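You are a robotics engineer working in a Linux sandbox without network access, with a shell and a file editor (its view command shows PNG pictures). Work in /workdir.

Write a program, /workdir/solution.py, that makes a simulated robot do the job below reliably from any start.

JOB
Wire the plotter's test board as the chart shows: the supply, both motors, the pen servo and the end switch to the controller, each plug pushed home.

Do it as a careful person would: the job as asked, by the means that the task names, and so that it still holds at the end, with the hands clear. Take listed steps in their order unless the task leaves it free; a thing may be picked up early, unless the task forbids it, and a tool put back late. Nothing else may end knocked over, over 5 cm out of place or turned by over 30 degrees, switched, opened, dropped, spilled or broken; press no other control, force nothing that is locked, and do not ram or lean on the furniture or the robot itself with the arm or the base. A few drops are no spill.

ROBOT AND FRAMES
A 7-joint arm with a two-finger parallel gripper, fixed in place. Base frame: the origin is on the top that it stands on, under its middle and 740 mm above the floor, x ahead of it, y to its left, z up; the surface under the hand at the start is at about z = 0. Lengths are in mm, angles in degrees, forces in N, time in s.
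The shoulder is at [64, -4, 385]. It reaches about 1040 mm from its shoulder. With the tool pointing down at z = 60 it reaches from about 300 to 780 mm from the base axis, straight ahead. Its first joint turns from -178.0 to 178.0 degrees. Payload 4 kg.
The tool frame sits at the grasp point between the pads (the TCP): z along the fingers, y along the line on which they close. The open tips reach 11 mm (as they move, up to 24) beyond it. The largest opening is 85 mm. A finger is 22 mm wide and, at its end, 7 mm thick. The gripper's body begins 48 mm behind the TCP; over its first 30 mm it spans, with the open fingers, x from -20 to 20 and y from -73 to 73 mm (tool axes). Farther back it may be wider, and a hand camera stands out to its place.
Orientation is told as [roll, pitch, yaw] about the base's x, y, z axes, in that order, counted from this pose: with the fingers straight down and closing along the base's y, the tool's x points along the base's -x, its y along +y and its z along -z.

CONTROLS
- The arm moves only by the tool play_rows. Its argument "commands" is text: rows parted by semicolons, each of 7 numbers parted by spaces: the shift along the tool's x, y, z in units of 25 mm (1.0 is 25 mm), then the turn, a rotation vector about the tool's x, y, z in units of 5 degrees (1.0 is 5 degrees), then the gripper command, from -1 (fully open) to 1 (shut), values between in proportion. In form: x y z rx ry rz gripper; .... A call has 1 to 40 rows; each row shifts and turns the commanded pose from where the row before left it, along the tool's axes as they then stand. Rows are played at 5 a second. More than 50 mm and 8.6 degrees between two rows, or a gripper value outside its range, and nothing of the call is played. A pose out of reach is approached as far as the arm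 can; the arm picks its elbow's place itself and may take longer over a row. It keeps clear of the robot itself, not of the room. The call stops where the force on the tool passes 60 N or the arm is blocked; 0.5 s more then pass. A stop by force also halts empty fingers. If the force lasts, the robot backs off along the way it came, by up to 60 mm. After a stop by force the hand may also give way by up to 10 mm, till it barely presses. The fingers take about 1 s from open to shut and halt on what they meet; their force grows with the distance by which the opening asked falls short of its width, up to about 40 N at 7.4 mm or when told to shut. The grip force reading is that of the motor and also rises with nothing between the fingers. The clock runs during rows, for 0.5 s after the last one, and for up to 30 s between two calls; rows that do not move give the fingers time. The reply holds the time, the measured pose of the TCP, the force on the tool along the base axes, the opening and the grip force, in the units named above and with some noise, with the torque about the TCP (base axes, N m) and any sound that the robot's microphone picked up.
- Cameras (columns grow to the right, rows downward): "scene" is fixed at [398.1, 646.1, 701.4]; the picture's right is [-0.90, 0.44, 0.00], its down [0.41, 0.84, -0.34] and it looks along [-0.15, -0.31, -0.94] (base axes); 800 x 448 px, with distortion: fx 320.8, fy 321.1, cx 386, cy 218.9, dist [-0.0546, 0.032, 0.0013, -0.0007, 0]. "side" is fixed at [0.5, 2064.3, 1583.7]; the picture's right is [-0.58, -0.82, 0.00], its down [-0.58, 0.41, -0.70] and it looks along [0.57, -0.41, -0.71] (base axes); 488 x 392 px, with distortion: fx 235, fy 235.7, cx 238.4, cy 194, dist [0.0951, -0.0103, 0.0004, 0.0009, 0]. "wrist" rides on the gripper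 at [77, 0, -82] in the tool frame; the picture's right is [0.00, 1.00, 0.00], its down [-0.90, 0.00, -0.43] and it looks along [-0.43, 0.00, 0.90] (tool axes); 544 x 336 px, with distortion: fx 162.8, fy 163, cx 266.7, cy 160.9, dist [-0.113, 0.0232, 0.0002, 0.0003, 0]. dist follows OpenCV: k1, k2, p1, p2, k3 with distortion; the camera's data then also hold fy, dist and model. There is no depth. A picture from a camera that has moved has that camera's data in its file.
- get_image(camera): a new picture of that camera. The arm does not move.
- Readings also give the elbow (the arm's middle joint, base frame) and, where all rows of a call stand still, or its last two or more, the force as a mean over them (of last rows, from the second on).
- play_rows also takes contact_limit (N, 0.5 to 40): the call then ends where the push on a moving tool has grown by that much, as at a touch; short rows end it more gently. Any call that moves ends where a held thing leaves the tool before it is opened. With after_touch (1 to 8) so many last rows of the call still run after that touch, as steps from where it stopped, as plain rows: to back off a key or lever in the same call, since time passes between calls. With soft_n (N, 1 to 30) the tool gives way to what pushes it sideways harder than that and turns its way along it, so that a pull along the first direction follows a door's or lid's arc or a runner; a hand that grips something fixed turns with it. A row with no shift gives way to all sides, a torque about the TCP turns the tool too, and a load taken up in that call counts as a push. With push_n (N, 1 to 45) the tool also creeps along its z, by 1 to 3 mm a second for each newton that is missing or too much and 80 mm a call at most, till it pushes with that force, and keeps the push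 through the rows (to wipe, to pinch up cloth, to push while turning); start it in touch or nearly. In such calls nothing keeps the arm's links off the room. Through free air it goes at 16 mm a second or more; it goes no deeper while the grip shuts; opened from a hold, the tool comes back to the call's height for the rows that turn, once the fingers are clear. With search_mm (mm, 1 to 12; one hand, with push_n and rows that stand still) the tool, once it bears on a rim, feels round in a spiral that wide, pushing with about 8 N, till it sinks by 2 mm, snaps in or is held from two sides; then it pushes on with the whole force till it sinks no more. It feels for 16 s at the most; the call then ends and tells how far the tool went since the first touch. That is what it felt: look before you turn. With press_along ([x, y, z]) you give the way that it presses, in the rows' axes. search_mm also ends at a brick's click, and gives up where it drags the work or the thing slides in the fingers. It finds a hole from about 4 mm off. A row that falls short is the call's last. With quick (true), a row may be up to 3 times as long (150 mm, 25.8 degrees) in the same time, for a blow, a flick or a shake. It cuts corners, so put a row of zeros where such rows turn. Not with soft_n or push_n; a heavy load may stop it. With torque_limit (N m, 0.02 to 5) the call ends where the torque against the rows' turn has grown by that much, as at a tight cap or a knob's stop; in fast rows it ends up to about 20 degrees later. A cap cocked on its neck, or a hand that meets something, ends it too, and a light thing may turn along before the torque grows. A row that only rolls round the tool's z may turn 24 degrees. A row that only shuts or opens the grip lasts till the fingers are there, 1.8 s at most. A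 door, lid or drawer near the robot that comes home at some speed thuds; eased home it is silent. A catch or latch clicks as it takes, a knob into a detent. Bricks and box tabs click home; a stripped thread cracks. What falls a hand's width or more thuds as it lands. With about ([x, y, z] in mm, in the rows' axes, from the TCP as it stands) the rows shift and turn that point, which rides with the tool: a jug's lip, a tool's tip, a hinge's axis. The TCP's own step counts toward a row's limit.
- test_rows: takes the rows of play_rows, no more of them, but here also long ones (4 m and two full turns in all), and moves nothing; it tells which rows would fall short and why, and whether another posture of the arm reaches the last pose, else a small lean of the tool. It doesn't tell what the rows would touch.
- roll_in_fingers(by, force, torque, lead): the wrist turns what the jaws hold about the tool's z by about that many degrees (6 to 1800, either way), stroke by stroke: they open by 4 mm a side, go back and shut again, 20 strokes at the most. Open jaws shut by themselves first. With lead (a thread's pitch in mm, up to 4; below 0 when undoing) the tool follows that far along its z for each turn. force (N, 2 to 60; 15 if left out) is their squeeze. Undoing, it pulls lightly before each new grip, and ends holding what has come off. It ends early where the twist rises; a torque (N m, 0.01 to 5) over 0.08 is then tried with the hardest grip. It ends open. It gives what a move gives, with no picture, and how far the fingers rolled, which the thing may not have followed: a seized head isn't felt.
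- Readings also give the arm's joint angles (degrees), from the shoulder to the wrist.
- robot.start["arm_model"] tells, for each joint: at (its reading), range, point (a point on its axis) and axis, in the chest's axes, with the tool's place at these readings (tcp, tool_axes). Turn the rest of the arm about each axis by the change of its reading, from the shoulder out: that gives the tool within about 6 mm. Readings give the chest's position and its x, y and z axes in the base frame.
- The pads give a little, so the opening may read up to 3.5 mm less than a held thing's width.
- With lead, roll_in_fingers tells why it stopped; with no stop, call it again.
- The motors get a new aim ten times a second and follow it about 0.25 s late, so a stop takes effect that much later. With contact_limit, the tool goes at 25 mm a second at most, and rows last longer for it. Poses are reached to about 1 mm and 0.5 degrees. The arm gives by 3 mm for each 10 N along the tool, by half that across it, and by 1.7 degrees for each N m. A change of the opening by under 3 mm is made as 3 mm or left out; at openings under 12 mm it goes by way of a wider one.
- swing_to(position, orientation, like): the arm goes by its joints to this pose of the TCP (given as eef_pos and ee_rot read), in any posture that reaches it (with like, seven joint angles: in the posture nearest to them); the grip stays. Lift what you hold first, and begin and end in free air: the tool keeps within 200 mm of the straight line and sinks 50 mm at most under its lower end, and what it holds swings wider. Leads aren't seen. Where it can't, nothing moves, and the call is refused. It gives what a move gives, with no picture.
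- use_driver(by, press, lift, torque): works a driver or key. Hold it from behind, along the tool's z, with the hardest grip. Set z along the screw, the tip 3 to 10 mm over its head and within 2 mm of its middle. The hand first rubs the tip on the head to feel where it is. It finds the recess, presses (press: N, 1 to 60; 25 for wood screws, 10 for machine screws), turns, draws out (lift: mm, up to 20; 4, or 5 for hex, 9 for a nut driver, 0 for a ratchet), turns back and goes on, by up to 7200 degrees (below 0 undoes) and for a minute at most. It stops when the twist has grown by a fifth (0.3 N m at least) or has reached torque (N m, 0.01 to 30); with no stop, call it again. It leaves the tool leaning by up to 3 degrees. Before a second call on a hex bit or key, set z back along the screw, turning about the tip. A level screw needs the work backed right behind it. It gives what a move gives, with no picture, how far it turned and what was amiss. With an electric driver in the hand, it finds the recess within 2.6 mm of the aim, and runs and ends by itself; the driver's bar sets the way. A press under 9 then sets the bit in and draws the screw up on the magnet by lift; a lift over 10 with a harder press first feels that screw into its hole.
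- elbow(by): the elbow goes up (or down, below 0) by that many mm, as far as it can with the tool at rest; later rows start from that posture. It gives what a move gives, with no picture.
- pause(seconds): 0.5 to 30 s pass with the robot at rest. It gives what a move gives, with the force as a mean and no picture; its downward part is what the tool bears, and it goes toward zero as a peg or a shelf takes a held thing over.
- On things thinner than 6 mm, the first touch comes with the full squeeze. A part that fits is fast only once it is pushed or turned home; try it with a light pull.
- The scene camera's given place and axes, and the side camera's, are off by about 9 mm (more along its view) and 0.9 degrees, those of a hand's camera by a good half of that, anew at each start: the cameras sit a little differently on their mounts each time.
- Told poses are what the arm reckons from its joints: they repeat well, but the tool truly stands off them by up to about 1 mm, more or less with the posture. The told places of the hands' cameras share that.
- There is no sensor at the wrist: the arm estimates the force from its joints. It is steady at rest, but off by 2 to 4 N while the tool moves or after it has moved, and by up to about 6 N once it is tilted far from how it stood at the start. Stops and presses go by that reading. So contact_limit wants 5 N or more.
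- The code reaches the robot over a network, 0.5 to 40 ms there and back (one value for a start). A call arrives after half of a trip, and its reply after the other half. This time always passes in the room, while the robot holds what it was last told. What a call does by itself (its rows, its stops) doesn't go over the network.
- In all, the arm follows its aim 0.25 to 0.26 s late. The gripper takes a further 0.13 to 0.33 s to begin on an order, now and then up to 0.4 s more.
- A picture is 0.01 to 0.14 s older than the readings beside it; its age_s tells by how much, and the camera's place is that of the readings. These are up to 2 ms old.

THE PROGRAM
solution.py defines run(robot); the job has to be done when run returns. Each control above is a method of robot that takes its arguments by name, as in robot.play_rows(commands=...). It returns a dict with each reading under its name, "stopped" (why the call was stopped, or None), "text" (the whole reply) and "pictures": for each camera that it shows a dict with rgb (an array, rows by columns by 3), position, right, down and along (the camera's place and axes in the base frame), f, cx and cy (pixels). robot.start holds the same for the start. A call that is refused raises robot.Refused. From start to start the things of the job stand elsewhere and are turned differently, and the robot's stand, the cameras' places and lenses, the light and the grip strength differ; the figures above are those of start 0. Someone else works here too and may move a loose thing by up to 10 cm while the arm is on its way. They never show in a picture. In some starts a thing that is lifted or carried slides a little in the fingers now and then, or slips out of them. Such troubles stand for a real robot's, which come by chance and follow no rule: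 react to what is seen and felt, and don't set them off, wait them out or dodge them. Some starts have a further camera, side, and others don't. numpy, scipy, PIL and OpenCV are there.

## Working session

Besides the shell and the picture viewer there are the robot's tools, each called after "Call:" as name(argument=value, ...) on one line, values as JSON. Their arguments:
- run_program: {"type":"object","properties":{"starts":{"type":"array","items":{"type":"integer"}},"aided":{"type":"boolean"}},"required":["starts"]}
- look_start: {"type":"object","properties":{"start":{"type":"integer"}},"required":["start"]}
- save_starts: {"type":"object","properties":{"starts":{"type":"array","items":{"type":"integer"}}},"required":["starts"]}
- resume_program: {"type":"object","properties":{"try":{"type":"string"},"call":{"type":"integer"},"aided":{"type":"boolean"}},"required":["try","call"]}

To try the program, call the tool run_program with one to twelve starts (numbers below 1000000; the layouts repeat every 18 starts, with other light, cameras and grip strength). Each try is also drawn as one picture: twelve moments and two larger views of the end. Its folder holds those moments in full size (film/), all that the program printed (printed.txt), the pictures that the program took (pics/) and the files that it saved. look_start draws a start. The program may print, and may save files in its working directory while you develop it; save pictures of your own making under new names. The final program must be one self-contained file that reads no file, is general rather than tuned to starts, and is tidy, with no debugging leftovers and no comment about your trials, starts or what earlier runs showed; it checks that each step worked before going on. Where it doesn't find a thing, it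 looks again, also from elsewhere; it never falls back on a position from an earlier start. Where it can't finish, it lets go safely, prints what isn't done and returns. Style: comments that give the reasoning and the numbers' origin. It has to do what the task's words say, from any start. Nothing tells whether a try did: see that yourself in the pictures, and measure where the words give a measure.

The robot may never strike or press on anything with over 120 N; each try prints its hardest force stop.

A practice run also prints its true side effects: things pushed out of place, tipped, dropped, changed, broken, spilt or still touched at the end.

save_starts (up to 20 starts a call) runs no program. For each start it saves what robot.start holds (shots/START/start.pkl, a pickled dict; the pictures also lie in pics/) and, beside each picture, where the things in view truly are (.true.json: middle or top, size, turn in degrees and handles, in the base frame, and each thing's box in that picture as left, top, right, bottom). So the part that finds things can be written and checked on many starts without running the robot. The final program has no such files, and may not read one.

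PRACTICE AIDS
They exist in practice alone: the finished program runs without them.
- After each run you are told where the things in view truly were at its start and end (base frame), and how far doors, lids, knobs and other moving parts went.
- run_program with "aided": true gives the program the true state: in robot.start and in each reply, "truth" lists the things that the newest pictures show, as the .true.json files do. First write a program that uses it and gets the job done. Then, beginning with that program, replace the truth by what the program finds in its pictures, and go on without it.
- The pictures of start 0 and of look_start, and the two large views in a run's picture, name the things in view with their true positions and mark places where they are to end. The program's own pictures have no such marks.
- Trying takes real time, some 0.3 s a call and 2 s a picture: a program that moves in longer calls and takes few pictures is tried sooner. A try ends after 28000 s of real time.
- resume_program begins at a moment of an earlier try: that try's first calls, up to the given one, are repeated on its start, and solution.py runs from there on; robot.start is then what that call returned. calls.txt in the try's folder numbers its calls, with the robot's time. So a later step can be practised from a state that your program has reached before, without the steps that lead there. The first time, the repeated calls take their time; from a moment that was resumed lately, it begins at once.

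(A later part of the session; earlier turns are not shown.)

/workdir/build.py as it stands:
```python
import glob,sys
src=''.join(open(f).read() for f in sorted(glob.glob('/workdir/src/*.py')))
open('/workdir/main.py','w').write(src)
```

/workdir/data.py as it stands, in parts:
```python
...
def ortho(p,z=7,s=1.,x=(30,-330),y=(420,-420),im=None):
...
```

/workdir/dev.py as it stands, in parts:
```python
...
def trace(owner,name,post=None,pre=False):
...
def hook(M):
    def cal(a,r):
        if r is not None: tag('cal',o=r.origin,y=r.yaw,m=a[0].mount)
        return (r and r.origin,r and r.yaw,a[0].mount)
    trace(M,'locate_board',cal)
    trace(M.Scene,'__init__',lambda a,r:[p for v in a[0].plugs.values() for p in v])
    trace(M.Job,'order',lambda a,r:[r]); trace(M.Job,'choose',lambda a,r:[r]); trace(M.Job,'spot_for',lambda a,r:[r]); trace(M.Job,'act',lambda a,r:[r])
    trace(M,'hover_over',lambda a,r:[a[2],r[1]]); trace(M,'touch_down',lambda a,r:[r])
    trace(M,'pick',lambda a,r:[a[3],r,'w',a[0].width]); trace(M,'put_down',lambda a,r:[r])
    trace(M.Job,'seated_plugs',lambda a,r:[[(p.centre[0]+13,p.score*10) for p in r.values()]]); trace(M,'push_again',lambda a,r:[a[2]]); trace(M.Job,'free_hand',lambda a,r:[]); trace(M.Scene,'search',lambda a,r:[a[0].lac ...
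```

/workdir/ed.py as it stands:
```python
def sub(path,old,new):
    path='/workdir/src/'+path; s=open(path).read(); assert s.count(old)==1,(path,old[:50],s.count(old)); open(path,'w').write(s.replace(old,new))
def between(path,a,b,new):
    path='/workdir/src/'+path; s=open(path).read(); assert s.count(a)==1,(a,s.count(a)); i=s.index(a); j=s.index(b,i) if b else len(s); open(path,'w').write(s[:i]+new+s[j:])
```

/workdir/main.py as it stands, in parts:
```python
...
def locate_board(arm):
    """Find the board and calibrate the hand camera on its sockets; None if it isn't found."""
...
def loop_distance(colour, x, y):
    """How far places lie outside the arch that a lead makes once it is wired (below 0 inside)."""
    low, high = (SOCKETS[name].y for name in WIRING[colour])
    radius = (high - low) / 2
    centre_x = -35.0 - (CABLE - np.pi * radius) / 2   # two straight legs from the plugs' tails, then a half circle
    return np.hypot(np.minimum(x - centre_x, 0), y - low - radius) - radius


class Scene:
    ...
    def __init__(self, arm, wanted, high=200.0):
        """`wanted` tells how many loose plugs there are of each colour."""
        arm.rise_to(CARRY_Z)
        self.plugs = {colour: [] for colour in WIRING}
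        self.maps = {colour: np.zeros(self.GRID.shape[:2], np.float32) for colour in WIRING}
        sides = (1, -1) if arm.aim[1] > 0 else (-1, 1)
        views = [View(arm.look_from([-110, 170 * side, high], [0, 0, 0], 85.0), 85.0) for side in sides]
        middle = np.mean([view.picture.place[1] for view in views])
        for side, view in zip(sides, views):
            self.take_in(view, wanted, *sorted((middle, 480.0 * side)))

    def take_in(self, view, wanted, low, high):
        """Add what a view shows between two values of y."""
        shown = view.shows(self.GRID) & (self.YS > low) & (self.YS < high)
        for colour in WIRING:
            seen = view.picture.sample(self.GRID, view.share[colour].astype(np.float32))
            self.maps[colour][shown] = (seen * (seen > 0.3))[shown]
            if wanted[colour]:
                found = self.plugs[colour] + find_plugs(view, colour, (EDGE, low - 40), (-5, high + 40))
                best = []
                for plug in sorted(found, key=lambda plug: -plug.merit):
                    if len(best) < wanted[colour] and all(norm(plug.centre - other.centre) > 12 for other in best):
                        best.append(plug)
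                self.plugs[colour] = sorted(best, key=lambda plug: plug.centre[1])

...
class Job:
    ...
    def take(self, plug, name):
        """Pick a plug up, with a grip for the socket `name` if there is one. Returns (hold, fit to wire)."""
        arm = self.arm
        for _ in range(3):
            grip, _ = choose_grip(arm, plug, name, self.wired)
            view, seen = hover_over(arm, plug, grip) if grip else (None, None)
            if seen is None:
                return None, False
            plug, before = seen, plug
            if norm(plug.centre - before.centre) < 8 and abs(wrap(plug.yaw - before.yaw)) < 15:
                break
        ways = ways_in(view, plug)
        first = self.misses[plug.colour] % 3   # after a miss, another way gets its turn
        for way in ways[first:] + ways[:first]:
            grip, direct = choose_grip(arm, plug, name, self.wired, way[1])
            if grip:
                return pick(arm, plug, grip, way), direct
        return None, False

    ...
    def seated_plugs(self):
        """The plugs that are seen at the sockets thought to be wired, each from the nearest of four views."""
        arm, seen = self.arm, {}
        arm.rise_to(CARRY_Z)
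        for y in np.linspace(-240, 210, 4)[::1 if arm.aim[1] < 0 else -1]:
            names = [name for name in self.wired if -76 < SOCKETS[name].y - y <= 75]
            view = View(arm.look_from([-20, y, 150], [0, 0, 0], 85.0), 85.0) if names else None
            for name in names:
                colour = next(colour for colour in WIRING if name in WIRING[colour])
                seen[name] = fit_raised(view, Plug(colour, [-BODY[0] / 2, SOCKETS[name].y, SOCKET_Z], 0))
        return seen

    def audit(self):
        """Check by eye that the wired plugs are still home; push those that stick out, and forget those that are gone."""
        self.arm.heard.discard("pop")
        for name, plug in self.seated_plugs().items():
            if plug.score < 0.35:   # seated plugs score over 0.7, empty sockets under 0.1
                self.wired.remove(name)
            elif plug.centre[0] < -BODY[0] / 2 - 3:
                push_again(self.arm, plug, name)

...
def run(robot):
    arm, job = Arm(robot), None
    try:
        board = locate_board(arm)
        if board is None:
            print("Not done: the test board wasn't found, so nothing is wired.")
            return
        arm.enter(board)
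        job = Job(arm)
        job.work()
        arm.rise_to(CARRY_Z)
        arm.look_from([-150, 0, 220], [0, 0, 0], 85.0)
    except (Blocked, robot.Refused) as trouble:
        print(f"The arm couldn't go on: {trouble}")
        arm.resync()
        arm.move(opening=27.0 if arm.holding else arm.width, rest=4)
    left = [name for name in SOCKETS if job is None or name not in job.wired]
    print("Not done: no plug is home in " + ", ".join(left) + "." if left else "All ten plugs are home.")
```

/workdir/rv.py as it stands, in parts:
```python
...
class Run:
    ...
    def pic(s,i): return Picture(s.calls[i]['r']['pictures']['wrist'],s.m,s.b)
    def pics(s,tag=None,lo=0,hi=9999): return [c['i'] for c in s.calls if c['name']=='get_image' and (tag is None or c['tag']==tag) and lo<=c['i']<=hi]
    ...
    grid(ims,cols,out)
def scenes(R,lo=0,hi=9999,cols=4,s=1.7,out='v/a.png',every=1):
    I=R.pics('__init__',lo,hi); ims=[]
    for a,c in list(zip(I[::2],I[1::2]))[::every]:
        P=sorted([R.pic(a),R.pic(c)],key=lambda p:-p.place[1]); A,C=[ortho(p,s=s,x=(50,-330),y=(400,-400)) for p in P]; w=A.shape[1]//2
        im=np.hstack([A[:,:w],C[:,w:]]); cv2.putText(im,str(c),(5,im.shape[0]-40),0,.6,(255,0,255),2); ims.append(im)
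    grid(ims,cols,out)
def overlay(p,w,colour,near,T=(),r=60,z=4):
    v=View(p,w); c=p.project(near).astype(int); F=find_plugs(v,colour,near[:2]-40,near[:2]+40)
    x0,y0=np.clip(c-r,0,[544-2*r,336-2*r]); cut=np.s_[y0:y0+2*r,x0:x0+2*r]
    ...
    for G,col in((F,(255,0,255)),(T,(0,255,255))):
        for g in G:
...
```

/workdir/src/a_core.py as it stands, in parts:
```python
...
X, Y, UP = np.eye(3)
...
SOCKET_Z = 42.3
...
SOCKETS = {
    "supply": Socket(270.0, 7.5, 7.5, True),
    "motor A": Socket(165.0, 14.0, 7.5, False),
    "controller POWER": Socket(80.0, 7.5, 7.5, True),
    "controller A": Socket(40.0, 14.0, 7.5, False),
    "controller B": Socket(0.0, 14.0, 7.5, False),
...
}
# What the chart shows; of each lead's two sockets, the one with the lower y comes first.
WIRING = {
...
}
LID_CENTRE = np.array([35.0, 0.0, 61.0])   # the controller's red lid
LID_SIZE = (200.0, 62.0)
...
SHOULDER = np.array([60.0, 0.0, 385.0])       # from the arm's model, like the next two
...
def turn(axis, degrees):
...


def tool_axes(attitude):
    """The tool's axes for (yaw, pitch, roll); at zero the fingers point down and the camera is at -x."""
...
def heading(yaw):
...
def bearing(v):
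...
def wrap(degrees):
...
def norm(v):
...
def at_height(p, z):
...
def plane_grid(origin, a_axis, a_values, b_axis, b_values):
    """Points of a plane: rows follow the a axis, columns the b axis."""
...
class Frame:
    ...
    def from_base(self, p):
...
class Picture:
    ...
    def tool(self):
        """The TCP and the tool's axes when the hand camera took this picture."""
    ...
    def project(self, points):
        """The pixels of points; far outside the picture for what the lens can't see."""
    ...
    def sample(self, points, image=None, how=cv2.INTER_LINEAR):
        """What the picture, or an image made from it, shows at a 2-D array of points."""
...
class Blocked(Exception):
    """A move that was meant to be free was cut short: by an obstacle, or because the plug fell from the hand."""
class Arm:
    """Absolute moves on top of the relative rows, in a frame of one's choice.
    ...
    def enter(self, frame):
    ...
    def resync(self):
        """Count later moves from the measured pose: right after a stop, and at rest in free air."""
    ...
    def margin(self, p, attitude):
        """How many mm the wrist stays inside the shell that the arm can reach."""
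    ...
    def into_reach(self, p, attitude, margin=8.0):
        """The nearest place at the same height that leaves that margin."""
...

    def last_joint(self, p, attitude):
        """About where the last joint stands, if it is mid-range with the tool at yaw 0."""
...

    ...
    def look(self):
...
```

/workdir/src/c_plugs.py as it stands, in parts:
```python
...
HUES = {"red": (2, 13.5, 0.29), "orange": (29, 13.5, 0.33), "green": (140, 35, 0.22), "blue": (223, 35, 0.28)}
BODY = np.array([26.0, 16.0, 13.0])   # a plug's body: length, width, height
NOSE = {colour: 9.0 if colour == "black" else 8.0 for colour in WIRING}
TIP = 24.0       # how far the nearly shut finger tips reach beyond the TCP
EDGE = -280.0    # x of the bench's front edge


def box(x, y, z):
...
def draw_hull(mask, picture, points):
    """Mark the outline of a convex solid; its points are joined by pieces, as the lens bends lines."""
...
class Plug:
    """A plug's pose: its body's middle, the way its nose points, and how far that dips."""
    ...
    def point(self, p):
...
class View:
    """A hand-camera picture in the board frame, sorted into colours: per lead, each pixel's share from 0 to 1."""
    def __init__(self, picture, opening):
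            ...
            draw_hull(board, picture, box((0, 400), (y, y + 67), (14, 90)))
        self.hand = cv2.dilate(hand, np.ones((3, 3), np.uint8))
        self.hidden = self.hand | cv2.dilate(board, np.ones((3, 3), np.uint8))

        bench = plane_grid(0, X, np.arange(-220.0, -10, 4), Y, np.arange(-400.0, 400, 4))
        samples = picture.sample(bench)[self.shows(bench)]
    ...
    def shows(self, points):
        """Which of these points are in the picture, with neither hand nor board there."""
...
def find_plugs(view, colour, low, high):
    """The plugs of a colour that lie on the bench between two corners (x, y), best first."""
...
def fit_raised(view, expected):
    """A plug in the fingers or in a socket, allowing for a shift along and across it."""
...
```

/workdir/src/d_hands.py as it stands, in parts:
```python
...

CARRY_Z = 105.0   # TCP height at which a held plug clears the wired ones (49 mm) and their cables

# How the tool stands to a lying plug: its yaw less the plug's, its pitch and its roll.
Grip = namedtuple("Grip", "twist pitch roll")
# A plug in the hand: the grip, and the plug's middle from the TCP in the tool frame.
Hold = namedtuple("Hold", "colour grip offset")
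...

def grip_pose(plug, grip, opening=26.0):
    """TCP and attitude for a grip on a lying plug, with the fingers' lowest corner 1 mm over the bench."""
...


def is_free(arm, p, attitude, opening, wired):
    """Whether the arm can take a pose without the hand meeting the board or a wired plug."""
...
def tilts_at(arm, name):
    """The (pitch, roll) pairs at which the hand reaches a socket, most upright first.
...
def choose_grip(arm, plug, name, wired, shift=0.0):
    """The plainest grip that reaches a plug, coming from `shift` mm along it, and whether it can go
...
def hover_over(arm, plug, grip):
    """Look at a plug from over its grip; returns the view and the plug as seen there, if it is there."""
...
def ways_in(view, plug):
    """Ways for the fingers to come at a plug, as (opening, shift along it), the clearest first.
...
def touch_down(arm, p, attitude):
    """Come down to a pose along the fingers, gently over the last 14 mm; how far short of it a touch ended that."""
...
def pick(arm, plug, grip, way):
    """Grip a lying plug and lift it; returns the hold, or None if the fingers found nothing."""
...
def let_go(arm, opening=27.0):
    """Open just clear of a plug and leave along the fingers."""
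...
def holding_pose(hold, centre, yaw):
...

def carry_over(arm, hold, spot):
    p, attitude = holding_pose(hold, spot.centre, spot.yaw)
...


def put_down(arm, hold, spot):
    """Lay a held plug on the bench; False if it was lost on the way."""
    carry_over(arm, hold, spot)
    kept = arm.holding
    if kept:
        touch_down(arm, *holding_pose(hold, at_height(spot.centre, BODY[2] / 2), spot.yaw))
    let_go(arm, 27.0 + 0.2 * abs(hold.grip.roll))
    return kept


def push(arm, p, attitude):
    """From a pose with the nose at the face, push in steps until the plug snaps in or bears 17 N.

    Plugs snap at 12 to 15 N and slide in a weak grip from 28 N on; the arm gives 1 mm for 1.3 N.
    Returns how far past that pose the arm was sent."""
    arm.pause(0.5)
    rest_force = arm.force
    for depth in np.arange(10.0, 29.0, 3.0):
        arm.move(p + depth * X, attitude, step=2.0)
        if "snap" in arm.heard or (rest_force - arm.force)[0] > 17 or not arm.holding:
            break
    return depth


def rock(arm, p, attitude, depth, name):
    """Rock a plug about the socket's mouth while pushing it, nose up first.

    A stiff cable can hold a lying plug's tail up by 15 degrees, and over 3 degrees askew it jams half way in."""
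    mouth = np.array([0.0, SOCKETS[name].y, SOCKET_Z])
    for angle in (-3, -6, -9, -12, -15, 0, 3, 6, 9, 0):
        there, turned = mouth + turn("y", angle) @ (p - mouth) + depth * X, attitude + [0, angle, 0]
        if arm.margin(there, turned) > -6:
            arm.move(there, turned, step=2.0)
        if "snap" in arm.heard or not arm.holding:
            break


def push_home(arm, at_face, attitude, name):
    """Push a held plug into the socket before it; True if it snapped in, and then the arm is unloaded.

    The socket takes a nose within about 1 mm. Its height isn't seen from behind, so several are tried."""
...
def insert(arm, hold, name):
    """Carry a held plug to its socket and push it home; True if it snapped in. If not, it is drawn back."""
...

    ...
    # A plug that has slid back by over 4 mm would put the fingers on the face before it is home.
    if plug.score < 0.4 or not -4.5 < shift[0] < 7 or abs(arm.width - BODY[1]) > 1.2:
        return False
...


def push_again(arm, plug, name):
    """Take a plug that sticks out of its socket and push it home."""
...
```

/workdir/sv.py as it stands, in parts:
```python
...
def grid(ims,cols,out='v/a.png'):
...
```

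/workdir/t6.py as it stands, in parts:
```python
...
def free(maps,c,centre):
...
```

```bash
cd /workdir && cat > e1.py <<'E'
from ed import *
between('a_core.py','# What the chart shows;','LID_CENTRE','''# What the chart shows, in the order of wiring. A lead's second plug comes to rest some 210 mm
# beside its first; in this order that is on free bench and within reach.
WIRING = {
    "green": ("end switch", "controller STOP"),
    "orange": ("pen servo", "controller PEN"),
    "blue": ("motor B", "controller B"),
    "red": ("controller A", "motor A"),
    "black": ("supply", "controller POWER"),
}
''')
sub('a_core.py','''    def last_joint(self''','''    def reaching(self, p, attitude):
        """That pose, with the fingers leaning away from the shoulder or toward it as far as the reach asks."""
        away = np.radians(bearing(p - self.shoulder) - attitude[0])
        leaning = [attitude + np.array([0, -np.cos(away), np.sin(away)]) * by for by in sorted(range(-24, 25, 3), key=abs)]
        best = max((tilted for tilted in leaning if abs(tilted[1:]).max() <= max(30, *np.abs(attitude[1:]))),
                   key=lambda tilted: min(self.margin(p, tilted), 5))
        return self.into_reach(p, best, 4), best

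    def last_joint(self''')
sub('c_plugs.py','''EDGE = -280.0    # x of the bench's front edge
''','''EDGE = -280.0    # x of the bench's front edge
END = -605.0     # y of its end, beyond the end switch
''')
sub('c_plugs.py','''        self.hand = cv2.dilate(''','''        draw_hull(board, picture, box((-25, 400), (END - 100, -340), (0, 14)))   # the robot's foot
        self.hand = cv2.dilate(''')
sub('c_plugs.py','np.arange(-400.0, 400, 4))','np.arange(END, 400, 4))')
open('/workdir/src/c_plugs.py','a').write('''

def spread(mask, seed):
    """Follow a thin shape from a cell (row, column) in it; yields the front of cells reached, one cell a step."""
    mask = mask.astype(np.uint8)
    reached = cv2.circle(np.zeros_like(mask), (int(seed[1]), int(seed[0])), 6, 1, -1) & mask
    front = reached
    # Squares and crosses in turn make a step about as long in all directions.
    for shape in itertools.cycle((cv2.MORPH_RECT, cv2.MORPH_CROSS)):
        if not front.any():
            return
        yield front > 0
        front = cv2.dilate(front, cv2.getStructuringElement(shape, (3, 3))) & mask & ~reached
        reached = reached | front


def side_of(plug, mate):
    """+1 for the left plug of a lead that lies in a U, -1 for the right one, 0 if it lies crossed or stretched out."""
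    across = (plug.centre - mate.centre) / norm(plug.centre - mate.centre)
    left = np.cross(heading(plug.yaw) + heading(mate.yaw), across)[2]
    crossed = (plug.point(-90 * X) - mate.point(-90 * X)) @ across < 10
    return 0 if crossed or abs(left) < 0.7 else int(np.sign(left))
''')

between('d_hands.py','def carry_over(','def push(arm','''def put_down(arm, hold, spot):
    """Lay a held plug on the bench; False if it was lost on the way."""
    p, attitude = holding_pose(hold, spot.centre, spot.yaw)
    arm.move(arm.into_reach(at_height(p, CARRY_Z), attitude, 0), attitude, step=25, rest=3)
    kept = arm.holding
    if kept:
        touch_down(arm, p, attitude)
    let_go(arm, 27.0 + 0.2 * abs(hold.grip.roll))
    return kept


def hang(arm, over):
    """Lift a lead by the held plug until it hangs free. Rising over its other end draws it out from under others."""
    attitude = arm.aim_attitude
    for z in (250.0, HANG_Z):
        if not arm.move(*arm.reaching(at_height(over, z), attitude), step=15, rest=0, contact_limit=15):
            raise Blocked("the lead is caught")


def hanging_side(arm, hold):
    """Which plug of its U a hanging lead is held by: its lower end hooks to that side of the picture."""
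    p = np.array([-150.0, np.clip(arm.aim[1], -300, 0), HANG_Z])
    yaw = 90.0 if arm.aim_attitude[0] > 0 else -90.0   # so that only the bench is behind it
    arm.move(*arm.reaching(p, [yaw, 0, 0]), step=15, rest=15)
    view = View(arm.look(), arm.width)
    tcp, axes = view.picture.tool()
    root = view.picture.project(tcp + axes @ (hold.offset + 26 * X))[::-1]
    columns = [np.nonzero(front)[1].mean() for front in spread((view.share[hold.colour] > 0.4) & (view.hand == 0), root)]
    return 1 if len(columns) < 2 or columns[-1] < columns[-14:][0] else -1


def lay_out(arm, grip, side, landing, end, turned):
    """Land a hanging lead's other plug on `landing`, then bring the held one over `end`, pointing at the board.

    The cable is moulded as a U, and laid down in any other shape it rolls the plugs over. So the hand starts
    `turned` by up to 180 degrees and comes round as it sinks. The other plug hangs 65 mm behind it and
    meets the bench at a height of 360 mm."""
    start = at_height(landing + 65 * heading(side * turned), HANG_Z)
    last = arm.last_joint(start, [side * turned, 0, 0])
    yaw = side * turned - last + np.clip(last, -160, 160)
    for out, along, z, share in ((65, 0, HANG_Z, 1), (75, 0, 355, 1), (110, 0, 320, 0.94),
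                                 (110, 0.4, 250, 0.6), (60, 0.85, 170, 0.22), (0, 1, CARRY_Z, 0)):
        p = at_height(landing + out * heading(yaw) + along * (end - landing), z)
        arm.move(*arm.reaching(p, [share * yaw, grip.pitch, grip.roll]), step=15, rest=10 if z == HANG_Z else 0)


''')
sub('d_hands.py','''their cables

''','''their cables
HANG_Z = 420.0    # and at which the other plug of a hanging lead clears them

''')
sub('d_hands.py','''    if plug.score < 0.4 or not -4.5 < shift[0] < 7 or abs(arm.width - BODY[1]) > 1.2:''','''    if plug.score < 0.4 or not -4.5 < shift[0] < 7:''')
sub('d_hands.py','''def grip_pose(''','''def lies_flat(arm):
    """Whether the held plug is gripped across its width, as it is unless it lay on its side."""
    return abs(arm.width - BODY[1]) < 1.2


def grip_pose(''')
between('d_hands.py','def push_again(',None,'''def grip_at_socket(arm, plug, name):
    """Grip a plug that is in a socket; returns the hold, or None."""
    pitch, roll = tilts_at(arm, name)[0]
    attitude = np.array([0.0, pitch, roll])
    along = tool_axes(attitude)[:, 2]
    p = plug.centre - 3 * X - 18 * along
    arm.rise_to(CARRY_Z)
    arm.move(arm.into_reach(at_height(p - 45 * along, CARRY_Z), attitude, 0), attitude, 27.0)
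    arm.resync()
    if arm.move(p, attitude, step=4, contact_limit=8):
        arm.move(opening=0.0, rest=5)
    if arm.holding:
        return Hold(plug.colour, Grip(0, pitch, 0), (plug.centre - p) @ tool_axes(attitude))
    let_go(arm)
    return None


def push_again(arm, plug, name):
    """Push home a plug that sticks out of its socket."""
    if grip_at_socket(arm, plug, name):
        arm.heard.discard("snap")
        push(arm, arm.aim - (plug.centre[0] + BODY[0] / 2 + NOSE[plug.colour]) * X, arm.aim_attitude)
        arm.move(arm.aim - (arm.aim - arm.p)[0] * X, step=4.0)
        let_go(arm)
''')
E
python3 e1.py
cat > src/e_plan.py <<'E'


# ---------------------------------------------------------------- choosing what to do

CABLE = 340.0     # a lead's length between its strain reliefs
U_WIDTH = 62.0    # how far apart its plugs lie when left to themselves
CLEAR = 140.0     # a lead that is crossed only this far from a plug or farther comes out by it without upset


def arch_distance(colour, x, y):
    """How far places lie outside the arch that a lead makes once it is wired (below 0 inside)."""
    low, high = sorted(SOCKETS[name].y for name in WIRING[colour])
    radius = (high - low) / 2
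    centre_x = -35.0 - (CABLE - np.pi * radius) / 2   # two straight legs from the plugs' tails, then a half circle
    return np.hypot(np.minimum(x - centre_x, 0), y - low - radius) - radius


def first_side(colour):
    """+1 if a lead's first socket takes the left plug of its U, -1 if the right one."""
    first, second = (SOCKETS[name].y for name in WIRING[colour])
    return 1 if first > second else -1


def seated_plug(name):
    colour = next(colour for colour in WIRING if name in WIRING[colour])
    return Plug(colour, [-BODY[0] / 2, SOCKETS[name].y, SOCKET_Z], 0)


def grown(mask, by):
    return cv2.dilate(mask.astype(np.uint8), np.ones((2 * by + 1,) * 2, np.uint8)) > 0


class Scene:
    """The loose plugs, and a map in 1 mm cells of where each lead covers the bench."""

    XS, YS = np.arange(EDGE + 10, -18), np.arange(END, 480)
    GRID = plane_grid(3 * UP, X, XS, Y, YS)

    def __init__(self, arm, wanted):
        """`wanted` tells how many loose plugs there are of each colour."""
        arm.rise_to(CARRY_Z)
        self.plugs = {colour: [] for colour in WIRING}
        self.shares = {colour: np.zeros(self.GRID.shape[:2], np.float32) for colour in WIRING}
        views = [View(arm.look_from([-110, y, 200], [0, 0, 0], 85.0), 85.0)
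                 for y in sorted((-440, -150, 170), reverse=bool(arm.aim[1] > -135))]
        views.sort(key=lambda view: view.picture.place[1])
        ys = np.array([view.picture.place[1] for view in views])
        borders = [END, *(ys[1:] + ys[:-1]) / 2, self.YS[-1]]
        for view, low, high in zip(views, borders, borders[1:]):
            self.take_in(view, wanted, low, high)
        self.search(arm, wanted)

        # The shaded edges of coloured leads pass for black; specks are no lead at all.
        self.cover = {colour: self.shares[colour] > 0.3 for colour in HUES}
        self.cover["black"] = (self.shares["black"] > 0.55) & ~grown(sum(self.cover.values()), 2)
        for cover in self.cover.values():
            patches = label(grown(cover, 1))[0]
            cover &= np.bincount(patches.ravel(), cover.ravel())[patches] > 80

    def take_in(self, view, wanted, low, high):
        """Add what a view shows between two values of y."""
        shown = view.shows(self.GRID) & (self.YS >= low) & (self.YS < high)
        for colour in WIRING:
            self.shares[colour][shown] = view.picture.sample(self.GRID, view.share[colour].astype(np.float32))[shown]
            if wanted[colour]:
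                found = self.plugs[colour] + find_plugs(view, colour, (EDGE, max(low - 40, END)), (-5, high + 40))
                best = []
                for plug in sorted(found, key=lambda plug: -plug.merit):
                    if len(best) < wanted[colour] and all(norm(plug.centre - other.centre) > 12 for other in best):
                        best.append(plug)
                self.plugs[colour] = best

    def search(self, arm, wanted):
        """Look again, from lower down, for plugs that weren't seen clearly: along the bench's edge, then the board."""
        ys = np.linspace(-480, 300, 5)[::1 if arm.aim[1] < 0 else -1]
        for x, y in [(-150, y) for y in ys] + [(-50, y) for y in ys[::-1] if y > -400]:
            lacking = {colour: wanted[colour] * (sum(plug.merit > 0.7 for plug in plugs) < wanted[colour])
                       for colour, plugs in self.plugs.items()}
            if any(lacking.values()):
                view = View(arm.look_from([x, y, 150], [0, 0, 0], 85.0), 85.0)
                y = view.picture.place[1]
                self.take_in(view, lacking, y - 130, y + 130)

    def cell(self, x, y):
        return tuple(np.clip(np.searchsorted(values, v), 0, len(values) - 1) for values, v in ((self.XS, x), (self.YS, y)))

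    def others(self, colour):
        return np.any([cover for other, cover in self.cover.items() if other != colour], axis=0)

    def clutter(self, colour, x, y, length, width):
        """How many mm2 other leads cover in a rectangle of that size round each place."""
        return cv2.boxFilter(self.others(colour).astype(np.float32), -1, (width, length), normalize=False,
                             borderType=cv2.BORDER_CONSTANT)[self.cell(x, y)]

    def touch(self, colour, other):
        return bool((grown(self.cover[colour], 4) & self.cover[other]).any())

    def mate(self, plug):
        return next((other for other in self.plugs[plug.colour] if other is not plug), None)

    def side(self, plug):
        return side_of(plug, self.mate(plug)) if self.mate(plug) else 0

    def freedom(self, plug):
        """How far a plug's cable runs before it meets another lead; its whole length if the lead lies on top."""
        colour = plug.colour
        on_top = self.shares[colour] > np.max([share for other, share in self.shares.items() if other != colour], axis=0) / 2
        shown = (self.shares[colour] > 0.3) & on_top
        pieces = label(shown, np.ones((3, 3)))[0]
        ends = [pieces[self.cell(*end.centre[:2])] for end in self.plugs[colour]]
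        # In one piece, or in two that both run over the bench's edge.
        if len(ends) == 2 and all(ends) and (ends[0] == ends[1] or np.isin(ends, pieces[0]).all()):
            return CABLE
        near = grown(self.others(colour), 4)
        fronts = spread(grown(self.cover[colour], 1), self.cell(*plug.centre[:2]))
        return next((length for length, front in enumerate(fronts) if (front & near).any()), CABLE)


class Job:
    """Looks, chooses one move of one lead, makes it, and looks again."""

    def __init__(self, arm):
        self.arm = arm
        self.wired = set()
        self.misses = dict.fromkeys(WIRING, 0)     # failed moves since the last good one
        self.failures = dict.fromkeys(WIRING, 0)   # failed moves in all
        self.layings = dict.fromkeys(WIRING, 0)    # how often a lead was laid out anew

    def open_sockets(self, colour):
        return [name for name in WIRING[colour] if name not in self.wired]

    def queue(self):
        """The leads still to do: a half-wired one first, and those that keep failing last or not at all."""
        return sorted((colour for colour in WIRING if self.open_sockets(colour) and self.failures[colour] < 12),
                      key=lambda colour: (self.failures[colour] // 6, len(self.open_sockets(colour))))

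    def freest(self, scene, colours):
        """The plug of these leads that is best to lift one by; after a miss, its mate gets a turn."""
        # Hanging leaves a slight bend behind the held plug, so the one that is wired first is spared.
        plug = max((plug for colour in colours for plug in scene.plugs[colour]),
                   key=lambda plug: scene.freedom(plug) - 10 * (scene.side(plug) == first_side(plug.colour)))
        return self.misses[plug.colour] % 2 and scene.mate(plug) or plug

    def choose(self, scene):
        """The next move as (lead, method, arguments), or None."""
        leads = [colour for colour in self.queue() if scene.plugs[colour] or len(self.open_sockets(colour)) == 1]
        if not leads:
            return None
        colour, loose = leads[0], [colour for colour in leads if len(self.open_sockets(colour)) == 2]
        if colour not in loose:
            if scene.plugs[colour] and self.misses[colour] < 3:
                return colour, self.wire, (scene.plugs[colour][0], self.open_sockets(colour)[0])
            return colour, self.start_over, (colour,)

        # A plug that is left inside a wired arch gets its lead linked with that one.
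        movable = [other for other in loose[1:] if self.layings[other] < 4]
        in_the_way = [other for other in movable
                      if any(arch_distance(colour, *plug.centre[:2]) < 26 for plug in scene.plugs[other])]
        plug = self.freest(scene, in_the_way or [colour])
        if scene.freedom(plug) < CLEAR:
            plug = self.freest(scene, [other for other in [colour] + movable
                                       if other == plug.colour or scene.touch(plug.colour, other)])
        if plug.colour == colour and not in_the_way and self.misses[colour] < 2:
            for first in scene.plugs[colour]:
                if scene.side(first) == first_side(colour) and scene.freedom(first) >= min(CLEAR, scene.freedom(plug)):
                    return colour, self.wire if self.can_drag(scene, first) else self.wire_hanging, (first, WIRING[colour][0])
        return plug.colour, self.move_aside, (plug,)

    def can_drag(self, scene, plug):
        """Whether a lead's first plug can be carried low, drawing the other after it over free bench."""
        colour, side, mate = plug.colour, first_side(plug.colour), scene.mate(plug)
        y = SOCKETS[WIRING[colour][0]].y
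        # From nearer than 110 mm the stiff cable would push the other plug up to the board.
        if not 110 < side * (y - mate.centre[1]) < 430 or max(abs(plug.yaw), abs(mate.yaw)) > 100:
            return False
        way = (scene.YS > min(y, plug.centre[1]) - 20) & (scene.YS < max(y, plug.centre[1]) + 20)
        return not any(scene.touch(colour, other) or (self.open_sockets(other) and scene.cover[other][:, way].any())
                       for other in WIRING if other != colour)

    def spot_for(self, scene, hold, x, y, cost):
        """Of some places, the cheapest where the hand can put the held plug down; as a plug, or None."""
        for i in np.argsort(cost, axis=None)[:600]:
            for yaw in (0, 30, -30, 60, -60):
                spot = Plug(hold.colour, [x.flat[i], y.flat[i], BODY[2] / 2], yaw)
                if is_free(self.arm, *grip_pose(spot, hold.grip), 30.0, self.wired):
                    return spot
        return None

    def shortfall(self, x, y):
        """By how many mm places lack the reach for an upright grip, with 20 to spare."""
        return np.maximum(20 - self.arm.margin(np.stack([x, y, np.full_like(x, 25)], -1), [0, 0, 0]), 0)

    def take(self, plug, name):
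        """Pick a plug up, with a grip for the socket `name` if there is one. Returns (hold, fit to wire)."""
        arm = self.arm
        for _ in range(3):
            grip, _ = choose_grip(arm, plug, name, self.wired)
            view, seen = hover_over(arm, plug, grip) if grip else (None, None)
            if seen is None:
                return None, False
            plug, before = seen, plug
            if norm(plug.centre - before.centre) < 8 and abs(wrap(plug.yaw - before.yaw)) < 15:
                break
        ways = ways_in(view, plug)
        first = self.misses[plug.colour] % 3   # after a miss, another way gets its turn
        for way in ways[first:] + ways[:first]:
            grip, direct = choose_grip(arm, plug, name, self.wired, way[1])
            if grip:
                return pick(arm, plug, grip, way), direct
        return None, False

    def set_down(self, scene, hold, wish, mate):
        """Put the held plug on free bench near `wish`, clear of the other plug of its lead at `mate`."""
        x, y = np.meshgrid(np.arange(-210.0, -83, 7), np.arange(END + 50, 351, 7))
        apart = np.hypot(x - mate[0], y - mate[1])
        cost = (np.hypot(x - wish[0], y - wish[1]) + 2 * scene.clutter(hold.colour, x - 4, y, 56, 56)
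                + 10 * self.shortfall(x, y) + 10 * np.maximum(55 - apart, 0) + 10 * np.maximum(apart - 260, 0))
        spot = self.spot_for(scene, hold, x, y, cost) or Plug(hold.colour, [*wish[:2], BODY[2] / 2], 0)
        return put_down(self.arm, hold, spot)

    def lay_aside(self, scene, hold, side):
        """Lay a hanging lead out on free bench near its sockets, outside the arches of the leads that come before it."""
        arm, colour = self.arm, hold.colour
        self.layings[colour] += 1
        side = side if side and lies_flat(arm) else hanging_side(arm, hold)
        x, y = np.meshgrid(np.arange(-190.0, -89, 5), np.arange(END + 70, 250, 5))   # of the middle between the plugs
        wish = SOCKETS[WIRING[colour][0]].y - 160 * first_side(colour)
        cost = (0.3 * abs(y - wish) + 0.3 * abs(x + 100)
                + scene.clutter(colour, x - 80, y, 230, 130) + 2 * scene.clutter(colour, x, y, 80, 140)
                + 10 * np.maximum(self.shortfall(x, y - U_WIDTH / 2), self.shortfall(x, y + U_WIDTH / 2)))
        for earlier in itertools.takewhile(lambda other: other != colour, self.queue()):
            cost += 40 * np.maximum(75 - arch_distance(earlier, x, y), 0)   # the landing is good to 20 mm
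        spot = self.spot_for(scene, hold, x, y + side * U_WIDTH / 2, cost) or Plug(colour, [-150, wish, BODY[2] / 2], 0)
        lay_out(arm, hold.grip, side, spot.centre - side * U_WIDTH * Y, spot.centre, 180)
        return put_down(arm, hold, spot)

    def plug_in(self, scene, hold, name, mate, direct=True):
        """Wire the held plug or, failing that, put it down before its socket."""
        arm = self.arm
        if direct and (lies_flat(arm) or SOCKETS[name].is_round) and insert(arm, hold, name):
            self.wired.add(name)
            let_go(arm)
            return True
        if not arm.holding:
            return False
        arm.rise_to(CARRY_Z)
        return self.set_down(scene, hold, (-110.0, SOCKETS[name].y), mate) and not direct

    # The moves; each returns True if it went as meant.

    def wire(self, scene, plug, name):
        """Carry a plug low to its socket."""
        mate = scene.mate(plug) or seated_plug(next(other for other in WIRING[plug.colour] if other != name))
        hold, direct = self.take(plug, name)
        return bool(hold) and self.plug_in(scene, hold, name, mate.centre, direct)

    def wire_hanging(self, scene, plug, name):
        """Lift a lead over the others, land its second plug on free bench and wire the first."""
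        arm, side, at = self.arm, first_side(plug.colour), SOCKETS[name].y
        hold, direct = self.take(plug, name)
        if hold is None or hold.grip.twist:
            return bool(hold) and self.set_down(scene, hold, plug.centre, scene.mate(plug).centre)
        hang(arm, scene.mate(plug).point(-45 * X))
        if not (direct and lies_flat(arm)):
            return self.lay_aside(scene, hold, side)
        x, y = np.meshgrid(np.arange(-170.0, -89, 5), at - side * np.arange(130.0, 221, 5))
        cost = abs(abs(y - at) - 190) + abs(x + 115) + scene.clutter(plug.colour, x, y, 80, 80) + 5 * self.shortfall(x, y)
        landing = np.array([x.flat[cost.argmin()], y.flat[cost.argmin()], 0])
        lay_out(arm, hold.grip, side, landing, np.array([-50, at, 0]), 125)
        return self.plug_in(scene, hold, name, landing)

    def move_aside(self, scene, plug):
        """Lift a lead out from among the others and lay it out anew."""
        mate = scene.mate(plug)
        hold, _ = self.take(plug, None)
        if hold is None or hold.grip.twist:   # gripped back to front, it is only turned for a better grip
            return bool(hold) and self.set_down(scene, hold, plug.centre, (mate or plug).centre)
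        hang(self.arm, (mate or plug).point(-45 * X))
        return self.lay_aside(scene, hold, scene.side(plug))

    def start_over(self, scene, colour):
        """Draw a lead's first plug out again, when the second can't be wired, and lay the lead out anew."""
        arm, name = self.arm, next(name for name in WIRING[colour] if name in self.wired)
        hold = grip_at_socket(arm, seated_plug(name), name)
        if hold is None:
            self.audit()
            return False
        arm.move(arm.aim - 30 * X, step=3)   # it comes out at 6 to 9 N
        if not arm.holding:
            let_go(arm)
            return False
        self.wired.remove(name)
        arm.rise_to(CARRY_Z)
        hang(arm, scene.plugs[colour][0].point(-45 * X) if scene.plugs[colour] else arm.aim - 70 * X)
        return self.lay_aside(scene, hold, 0)

    def seated_plugs(self):
        """The plugs that are seen at the sockets thought to be wired, each from the nearest of four views."""
        arm, seen = self.arm, {}
        arm.rise_to(CARRY_Z)
        for y in np.linspace(-240, 210, 4)[::1 if arm.aim[1] < 0 else -1]:
            names = [name for name in SOCKETS if name in self.wired and -76 < SOCKETS[name].y - y <= 75]
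            view = View(arm.look_from([-20, y, 150], [0, 0, 0], 85.0), 85.0) if names else None
            seen.update((name, fit_raised(view, seated_plug(name))) for name in names)
        return seen

    def audit(self):
        """Check by eye that the wired plugs are still home; push those that stick out, and forget those that are gone."""
        self.arm.heard.discard("pop")
        for name, plug in self.seated_plugs().items():
            if plug.score < 0.35:   # seated plugs score over 0.7, empty sockets under 0.1
                self.wired.remove(name)
            elif plug.centre[0] < -BODY[0] / 2 - 3:
                push_again(self.arm, plug, name)

    def free_hand(self):
        """After a blocked move: lower a plug that is still held to the bench, and let go."""
        arm = self.arm
        arm.rise_to(CARRY_Z + 30)
        if arm.holding:
            attitude = [arm.aim_attitude[0], 0, 0]
            arm.move(arm.into_reach(np.array([-150, arm.aim[1], 70]), attitude), attitude, step=20)
            arm.move(at_height(arm.aim, 24), step=4, contact_limit=6)
        let_go(arm)

    def work(self):
        for _ in range(60):   # an undisturbed job takes 12 to 16 moves
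            if "pop" in self.arm.heard or len(self.wired) == len(SOCKETS):
                self.audit()
            if len(self.wired) == len(SOCKETS):
                return
            scene = Scene(self.arm, {colour: len(self.open_sockets(colour)) for colour in WIRING})
            move = self.choose(scene)
            if move is None:
                return
            colour, method, arguments = move
            try:
                went_well = method(scene, *arguments)
            except Blocked:
                went_well = False
                self.free_hand()
            self.misses[colour] = 0 if went_well else self.misses[colour] + 1
            self.failures[colour] += not went_well


def run(robot):
    arm, job = Arm(robot), None
    try:
        board = locate_board(arm)
        if board is None:
            print("Not done: the test board wasn't found, so nothing is wired.")
            return
        arm.enter(board)
        job = Job(arm)
        job.work()
        arm.rise_to(CARRY_Z)
        arm.look_from([-150, 0, 220], [0, 0, 0], 85.0)
    except (Blocked, robot.Refused) as trouble:
        print(f"The arm couldn't go on: {trouble}")
        arm.resync()
        arm.move(opening=27.0 if arm.holding else arm.width, rest=4)
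    left = [name for name in SOCKETS if job is None or name not in job.wired]
    print("Not done: no plug is home in " + ", ".join(left) + "." if left else "All ten plugs are home.")
E
python3 build.py
python3 - <<'E'
s=open('/workdir/dev.py').read()
i=s.index("    trace(M.Scene,'__init__'")
s=s[:i]+'''    trace(M.Scene,'__init__',lambda a,r:[p for v in a[0].plugs.values() for p in v])
    trace(M.Job,'choose',lambda a,r:[r[1].__name__,r[0],r[2],{c[:3]:[int(a[1].freedom(p)) for p in v] for c,v in a[1].plugs.items() if v}] if r else [None]); trace(M.Job,'spot_for',lambda a,r:[r])
    for n in ('wire','wire_hanging','move_aside','start_over'): trace(M.Job,n,lambda a,r:['done',r])
    trace(M,'hover_over',lambda a,r:[a[2],r[1]]); trace(M,'touch_down',lambda a,r:[r])
    trace(M,'hang',lambda a,r:[a[0].p,a[0].attitude]); trace(M,'hanging_side',lambda a,r:[r]); trace(M,'lay_out',lambda a,r:a[2:])
    trace(M,'pick',lambda a,r:[a[3],r,'w',a[0].width]); trace(M,'put_down',lambda a,r:[r])
    trace(M.Job,'seated_plugs',lambda a,r:[[(p.centre[0]+13,p.score*10) for p in r.values()]]); trace(M,'push_again',lambda a,r:[a[2]]); trace(M.Job,'free_hand',lambda a,r:[]); trace(M.Scene,'search',lambda a,r:[[c for c,v in a[0].plugs.items() if sum(p.merit>.7 for p in v)<a[2][c]]]); trace(M,'fit_raised',lambda a,r:[r,'shift',r.centre-a[1].centre]); trace(M,'push',lambda a,r:[r,'x',(a[0].p-a[1]),'F',a[0].force]); trace(M,'rock',lambda a,r:[a[0].attitude[1]-a[2][1]]); trace(M,'insert',lambda a,r:[a[2],r])
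'''
open('/workdir/dev.py','w').write(s)
E
cat > tplan.py <<'E'
"the first choices on recorded scenes"
from rv import *
import glob,time
class Fake(Arm):
    def __init__(s,R,I):
        s.shoulder=R.b.from_base(SHOULDER); s.aim=np.zeros(3); s.P=[R.pic(i) for i in I]
    def rise_to(s,*a): pass
    def look_from(s,p,*a): return min(s.P,key=lambda q:abs(q.place[1]-p[1]))
Scene.search=lambda *a:None
for r in sorted(glob.glob('runs/01[236]_start*'),key=lambda r:int(r.split('start')[1])%18):
    R=Run(r); I=R.pics('__init__')[:2]; arm=Fake(R,I); job=Job(arm); t=time.time()
    sc=Scene(arm,dict.fromkeys(WIRING,2)); t1=time.time(); c,m,a=job.choose(sc)
    print(r[5:],int(r.split('start')[1])%18,m.__name__,c,sc.side(a[0]),' '.join(c[:3]+':'+','.join(str(int(sc.freedom(p)))+'0LR'[sc.side(p)] for p in sorted(v,key=lambda p:-p.centre[1])) for c,v in sc.plugs.items() if any(sc.freedom(p)<340 or not sc.side(p) for p in v)),'|',[x[:3]+'-'+y[:3] for x,y in itertools.combinations(WIRING,2) if sc.touch(x,y)],f'{t1-t:.1f} {time.time()-t1:.1f}')
E
python3 tplan.py
```

```text
013_start18 0 move_aside blue 1 ora:107L,84R bla:68L,162R | ['gre-bla', 'ora-red'] 4.9 0.3
012_start0 0 move_aside blue 1 ora:107L,86R bla:67L,160R | ['gre-bla', 'ora-red'] 6.3 0.3
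016_start0 0 move_aside blue 1 ora:107L,86R bla:67L,161R | ['gre-bla', 'ora-red'] 6.1 0.4
012_start1 1 move_aside blue 1  | ['blu-bla'] 4.9 0.1
012_start2 2 move_aside black -1  | [] 4.7 0.1
013_start2 2 move_aside black -1  | ['blu-bla'] 6.1 0.1
012_start3 3 move_aside blue 1  | [] 5.2 0.1
012_start4 4 move_aside blue 1  | ['blu-bla'] 6.3 0.1
016_start59 5 move_aside blue 1 gre:105L,35R ora:102L,158R bla:10L,80R | ['gre-bla', 'ora-red'] 4.6 0.4
016_start5 5 move_aside blue 1 gre:101L,32R ora:102L,158R bla:9L,77R | ['gre-bla', 'ora-red'] 5.0 0.3
016_start41 5 move_aside blue 1 gre:107L,39R ora:102L,158R bla:10L,79R | ['gre-bla', 'ora-red'] 3.9 0.4
013_start5 5 move_aside blue 1 gre:103L,33R ora:102L,157R bla:9L,76R | ['gre-bla', 'ora-red'] 4.7 0.5
016_start23 5 move_aside blue 1 gre:104L,41R ora:102L,157R bla:13L,78R | ['gre-bla', 'ora-red'] 5.3 0.3
012_start6 6 move_aside blue 1  | [] 4.6 0.1
012_start7 7 move_aside blue 1  | [] 4.8 0.1
013_start25 7 move_aside blue 1  | [] 4.8 0.1
013_start8 8 move_aside blue 1 bla:111L,59R | ['blu-bla'] 5.2 0.3
013_start9 9 move_aside black 1 bla:340L,69R | ['ora-red', 'blu-bla'] 5.4 0.3
013_start10 10 move_aside blue 1 bla:0L,0R | ['gre-bla'] 5.3 0.1
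012_start11 11 move_aside blue 1  | [] 4.2 0.1
013_start11 11 move_aside blue 1  | [] 4.8 0.1
013_start12 12 move_aside blue 1  | [] 5.3 0.0
016_start13 13 move_aside blue -1 gre:63L,145R blu:59L,97R bla:67L,31R | ['gre-ora', 'blu-bla'] 5.0 0.6
012_start13 13 move_aside blue -1 gre:63L,145R blu:59L,97R bla:67L,31R | ['gre-ora', 'blu-bla'] 4.5 0.5
016_start31 13 move_aside blue -1 gre:61L,143R blu:59L,98R bla:66L,31R | ['gre-ora', 'blu-bla'] 3.8 0.5
016_start49 13 move_aside blue 1 gre:61L,143R bla:67L,31R | ['gre-ora', 'blu-bla'] 4.0 0.2
016_start67 13 move_aside blue 1 gre:61L,144R bla:67L,31R | ['gre-ora', 'blu-bla'] 4.3 0.3
013_start14 14 move_aside green 1 bla:33L,113R | ['gre-bla'] 5.7 0.2
012_start15 15 move_aside black -1  | ['ora-red', 'blu-bla'] 4.8 0.1
013_start33 15 move_aside black -1  | ['ora-red', 'blu-bla'] 4.1 0.0
016_start17 17 move_aside blue 1 gre:54L,71R | ['gre-ora', 'ora-bla'] 4.0 0.1
013_start17 17 move_aside blue 1 gre:54L,72R | ['gre-ora', 'ora-bla'] 5.3 0.2
```

```bash
cd /workdir && cat > e1.py <<'E'
from ed import *
between('e_plan.py','    def freedom(self','class Job','''    def freedom(self, plug):
        """How far a plug's cable runs before it meets another lead; its whole length if none lies on the lead."""
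        colour, own = plug.colour, self.shares[plug.colour]
        pieces = label((own > 0.3) & (own >= np.max(list(self.shares.values()), axis=0)), np.ones((3, 3)))[0]
        ends = [pieces[self.cell(*end.centre[:2])] for end in self.plugs[colour]]
        # It shows in one piece, or in two that both run over the bench's edge.
        whole = len(ends) == 2 and all(ends) and (ends[0] == ends[1] or np.isin(ends, pieces[0]).all())
        near = grown(self.others(colour), 4)
        if whole or not (near & self.cover[colour]).any():
            return CABLE
        fronts = spread(grown(self.cover[colour], 1), self.cell(*plug.centre[:2]))
        return sum(1 for _ in itertools.takewhile(lambda front: not (front & near).any(), fronts))


''')
E
python3 e1.py && python3 build.py && python3 tplan.py
cat > summ.py <<'E'
"one line of events per run"
import sys,re,glob
for run in sorted(sum((glob.glob(f'runs/{a}*') for a in sys.argv[1:]),[]),key=lambda r:(r[:8],int(r.split('start')[1]))):
    out=[]; cur=''
    for l in open(run+'/trace.txt'):
        m=re.match(r'\[(\d+) (\d+)s\]\s+(\S+) ?(.*)',l); n,t,f,rest=m.groups()
        if f=='choose':
            if cur: out.append(cur+f'[BLOCKED]@{n0}'); cur=''
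            if rest.startswith('None'): out.append(f'NONE@{n}'); continue
            how,c=rest.split()[:2]; cur={'black':'K','blue':'B','green':'G','red':'R','orange':'O'}[c]+{'wire':'','wire_hanging':'H','move_aside':'P','start_over':'[UNPLUG]'}[how]; k=0; n0=n
        elif f=='hover_over':
            if rest.endswith('None'): cur+='[unseen]'
            elif k: cur+='h'
            k+=1; g=rest.split(')')[0][1:]
        elif f=='pick':
            if g!='0,0,0': cur+=f'({g})'
            w=rest.split(')')[0][1:].split(',')
            if float(w[1]): cur+='~'
            if ' None' in rest: cur+='[empty]'
            elif abs(float(rest.split()[-1])-16)>1.2: cur+='[side]'
        elif f=='push': cur+='.'
        elif f=='rock': cur+='r'
        elif f=='hanging_side': cur+='?'+rest
        elif f=='insert': cur+='+' if rest.endswith('True') else '[FAIL]'
        elif f=='put_down': cur+='v' if rest=='True' else '[lost]'
        elif f=='!' and 'snap' not in rest: cur+='{'+rest[10:40]+'}'
        elif rest.startswith('done'): out.append(cur+('' if rest=='done True' and not re.search(r'[{r?\[]',cur) else f'@{n0}')); cur=''
        elif f in('push_again','free_hand','tug') or f=='search' and rest!='()': out.append(f'<{f} {rest[:30]}>@{n}')
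        elif f=='seated_plugs':
            v=eval(rest[:-1]+',)') if len(rest)>2 else [(0,0)]; out.append(f'seat{len(v)} x{min(a for a,b in v)}..{max(a for a,b in v)} s{min(b for a,b in v)}')
    print(run[5:],f'L{int(run.split("start")[1])%18}',t+'s',' '.join(out),cur)
E
python3 - <<'E'
s=open('/workdir/rv.py').read()
i=s.index('def scenes'); j=s.index('def overlay')
s=s[:i]+'''def mosaic(R,I,s=1.7,x=(50,-330),y=(400,-630)):
    P=sorted([R.pic(i) for i in I],key=lambda p:-p.place[1]); ys=np.arange(y[0],y[1],-s); im=ortho(P[0],s=s,x=x,y=y)
    for a,b in zip(P,P[1:]):
        m=ys<(a.place[1]+b.place[1])/2; im[:,m]=ortho(b,s=s,x=x,y=y)[:,m]
    return im
def scenes(R,lo=0,hi=9999,cols=3,s=1.9,out='v/a.png',every=1):
    I=R.pics('__init__',lo,hi); ims=[]
    for k in list(range(0,len(I)-2,3))[::every]:
        im=mosaic(R,I[k:k+3],s); cv2.putText(im,str(I[k+2]),(5,im.shape[0]-30),0,.6,(255,0,255),2); ims.append(im)
    if out: grid(ims,cols,out)
    return ims
'''+s[j:]
open('/workdir/rv.py','w').write(s)
E
```

```text
013_start18 0 move_aside blue 1 ora:107L,84R bla:68L,162R | ['gre-bla', 'ora-red'] 5.5 0.4
012_start0 0 move_aside blue 1 ora:107L,86R bla:67L,160R | ['gre-bla', 'ora-red'] 6.5 0.4
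016_start0 0 move_aside blue 1 ora:107L,86R bla:67L,161R | ['gre-bla', 'ora-red'] 6.0 0.3
012_start1 1 move_aside blue 1  | ['blu-bla'] 4.5 0.1
012_start2 2 move_aside black -1  | [] 4.5 0.1
013_start2 2 move_aside black -1  | ['blu-bla'] 4.8 0.1
012_start3 3 move_aside blue 1  | [] 4.4 0.1
012_start4 4 move_aside blue 1  | ['blu-bla'] 4.0 0.1
016_start59 5 move_aside blue 1 gre:105L,35R ora:102L,158R bla:10L,80R | ['gre-bla', 'ora-red'] 3.5 0.3
016_start5 5 move_aside blue 1 gre:101L,32R ora:102L,158R bla:9L,77R | ['gre-bla', 'ora-red'] 3.8 0.3
016_start41 5 move_aside blue 1 gre:107L,39R ora:102L,158R bla:10L,79R | ['gre-bla', 'ora-red'] 3.5 0.3
013_start5 5 move_aside blue 1 gre:103L,33R ora:102L,157R bla:9L,76R | ['gre-bla', 'ora-red'] 3.8 0.3
016_start23 5 move_aside blue 1 gre:104L,41R ora:102L,157R bla:13L,78R | ['gre-bla', 'ora-red'] 3.5 0.3
012_start6 6 move_aside blue 1  | [] 4.2 0.1
012_start7 7 move_aside blue 1  | [] 3.5 0.1
013_start25 7 move_aside blue 1  | [] 3.7 0.1
013_start8 8 move_aside blue 1 bla:111L,59R | ['blu-bla'] 3.7 0.2
013_start9 9 move_aside blue 1 bla:102L,69R | ['ora-red', 'blu-bla'] 3.4 0.3
013_start10 10 move_aside blue 1 gre:38L,43R bla:0L,0R | ['gre-bla'] 5.1 0.1
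012_start11 11 move_aside blue 1  | [] 4.3 0.1
013_start11 11 move_aside blue 1  | [] 4.3 0.1
013_start12 12 move_aside blue 1  | [] 4.4 0.1
016_start13 13 move_aside blue -1 gre:63L,145R blu:59L,97R bla:67L,31R | ['gre-ora', 'blu-bla'] 4.7 0.5
012_start13 13 move_aside blue -1 gre:63L,145R blu:59L,97R bla:67L,31R | ['gre-ora', 'blu-bla'] 4.2 0.5
016_start31 13 move_aside blue -1 gre:61L,143R blu:59L,98R bla:66L,31R | ['gre-ora', 'blu-bla'] 4.3 0.5
016_start49 13 move_aside blue -1 gre:61L,143R blu:57L,97R bla:67L,31R | ['gre-ora', 'blu-bla'] 4.0 0.4
016_start67 13 move_aside blue -1 gre:61L,144R blu:59L,97R bla:67L,31R | ['gre-ora', 'blu-bla'] 4.1 0.5
013_start14 14 move_aside green 1 bla:33L,113R | ['gre-bla'] 5.1 0.3
012_start15 15 move_aside black -1  | ['ora-red', 'blu-bla'] 4.1 0.1
013_start33 15 move_aside black -1  | ['ora-red', 'blu-bla'] 3.9 0.1
016_start17 17 move_aside blue 1 gre:54L,71R | ['gre-ora', 'ora-bla'] 4.6 0.1
013_start17 17 move_aside blue 1 gre:54L,72R | ['gre-ora', 'ora-bla'] 4.7 0.1
```

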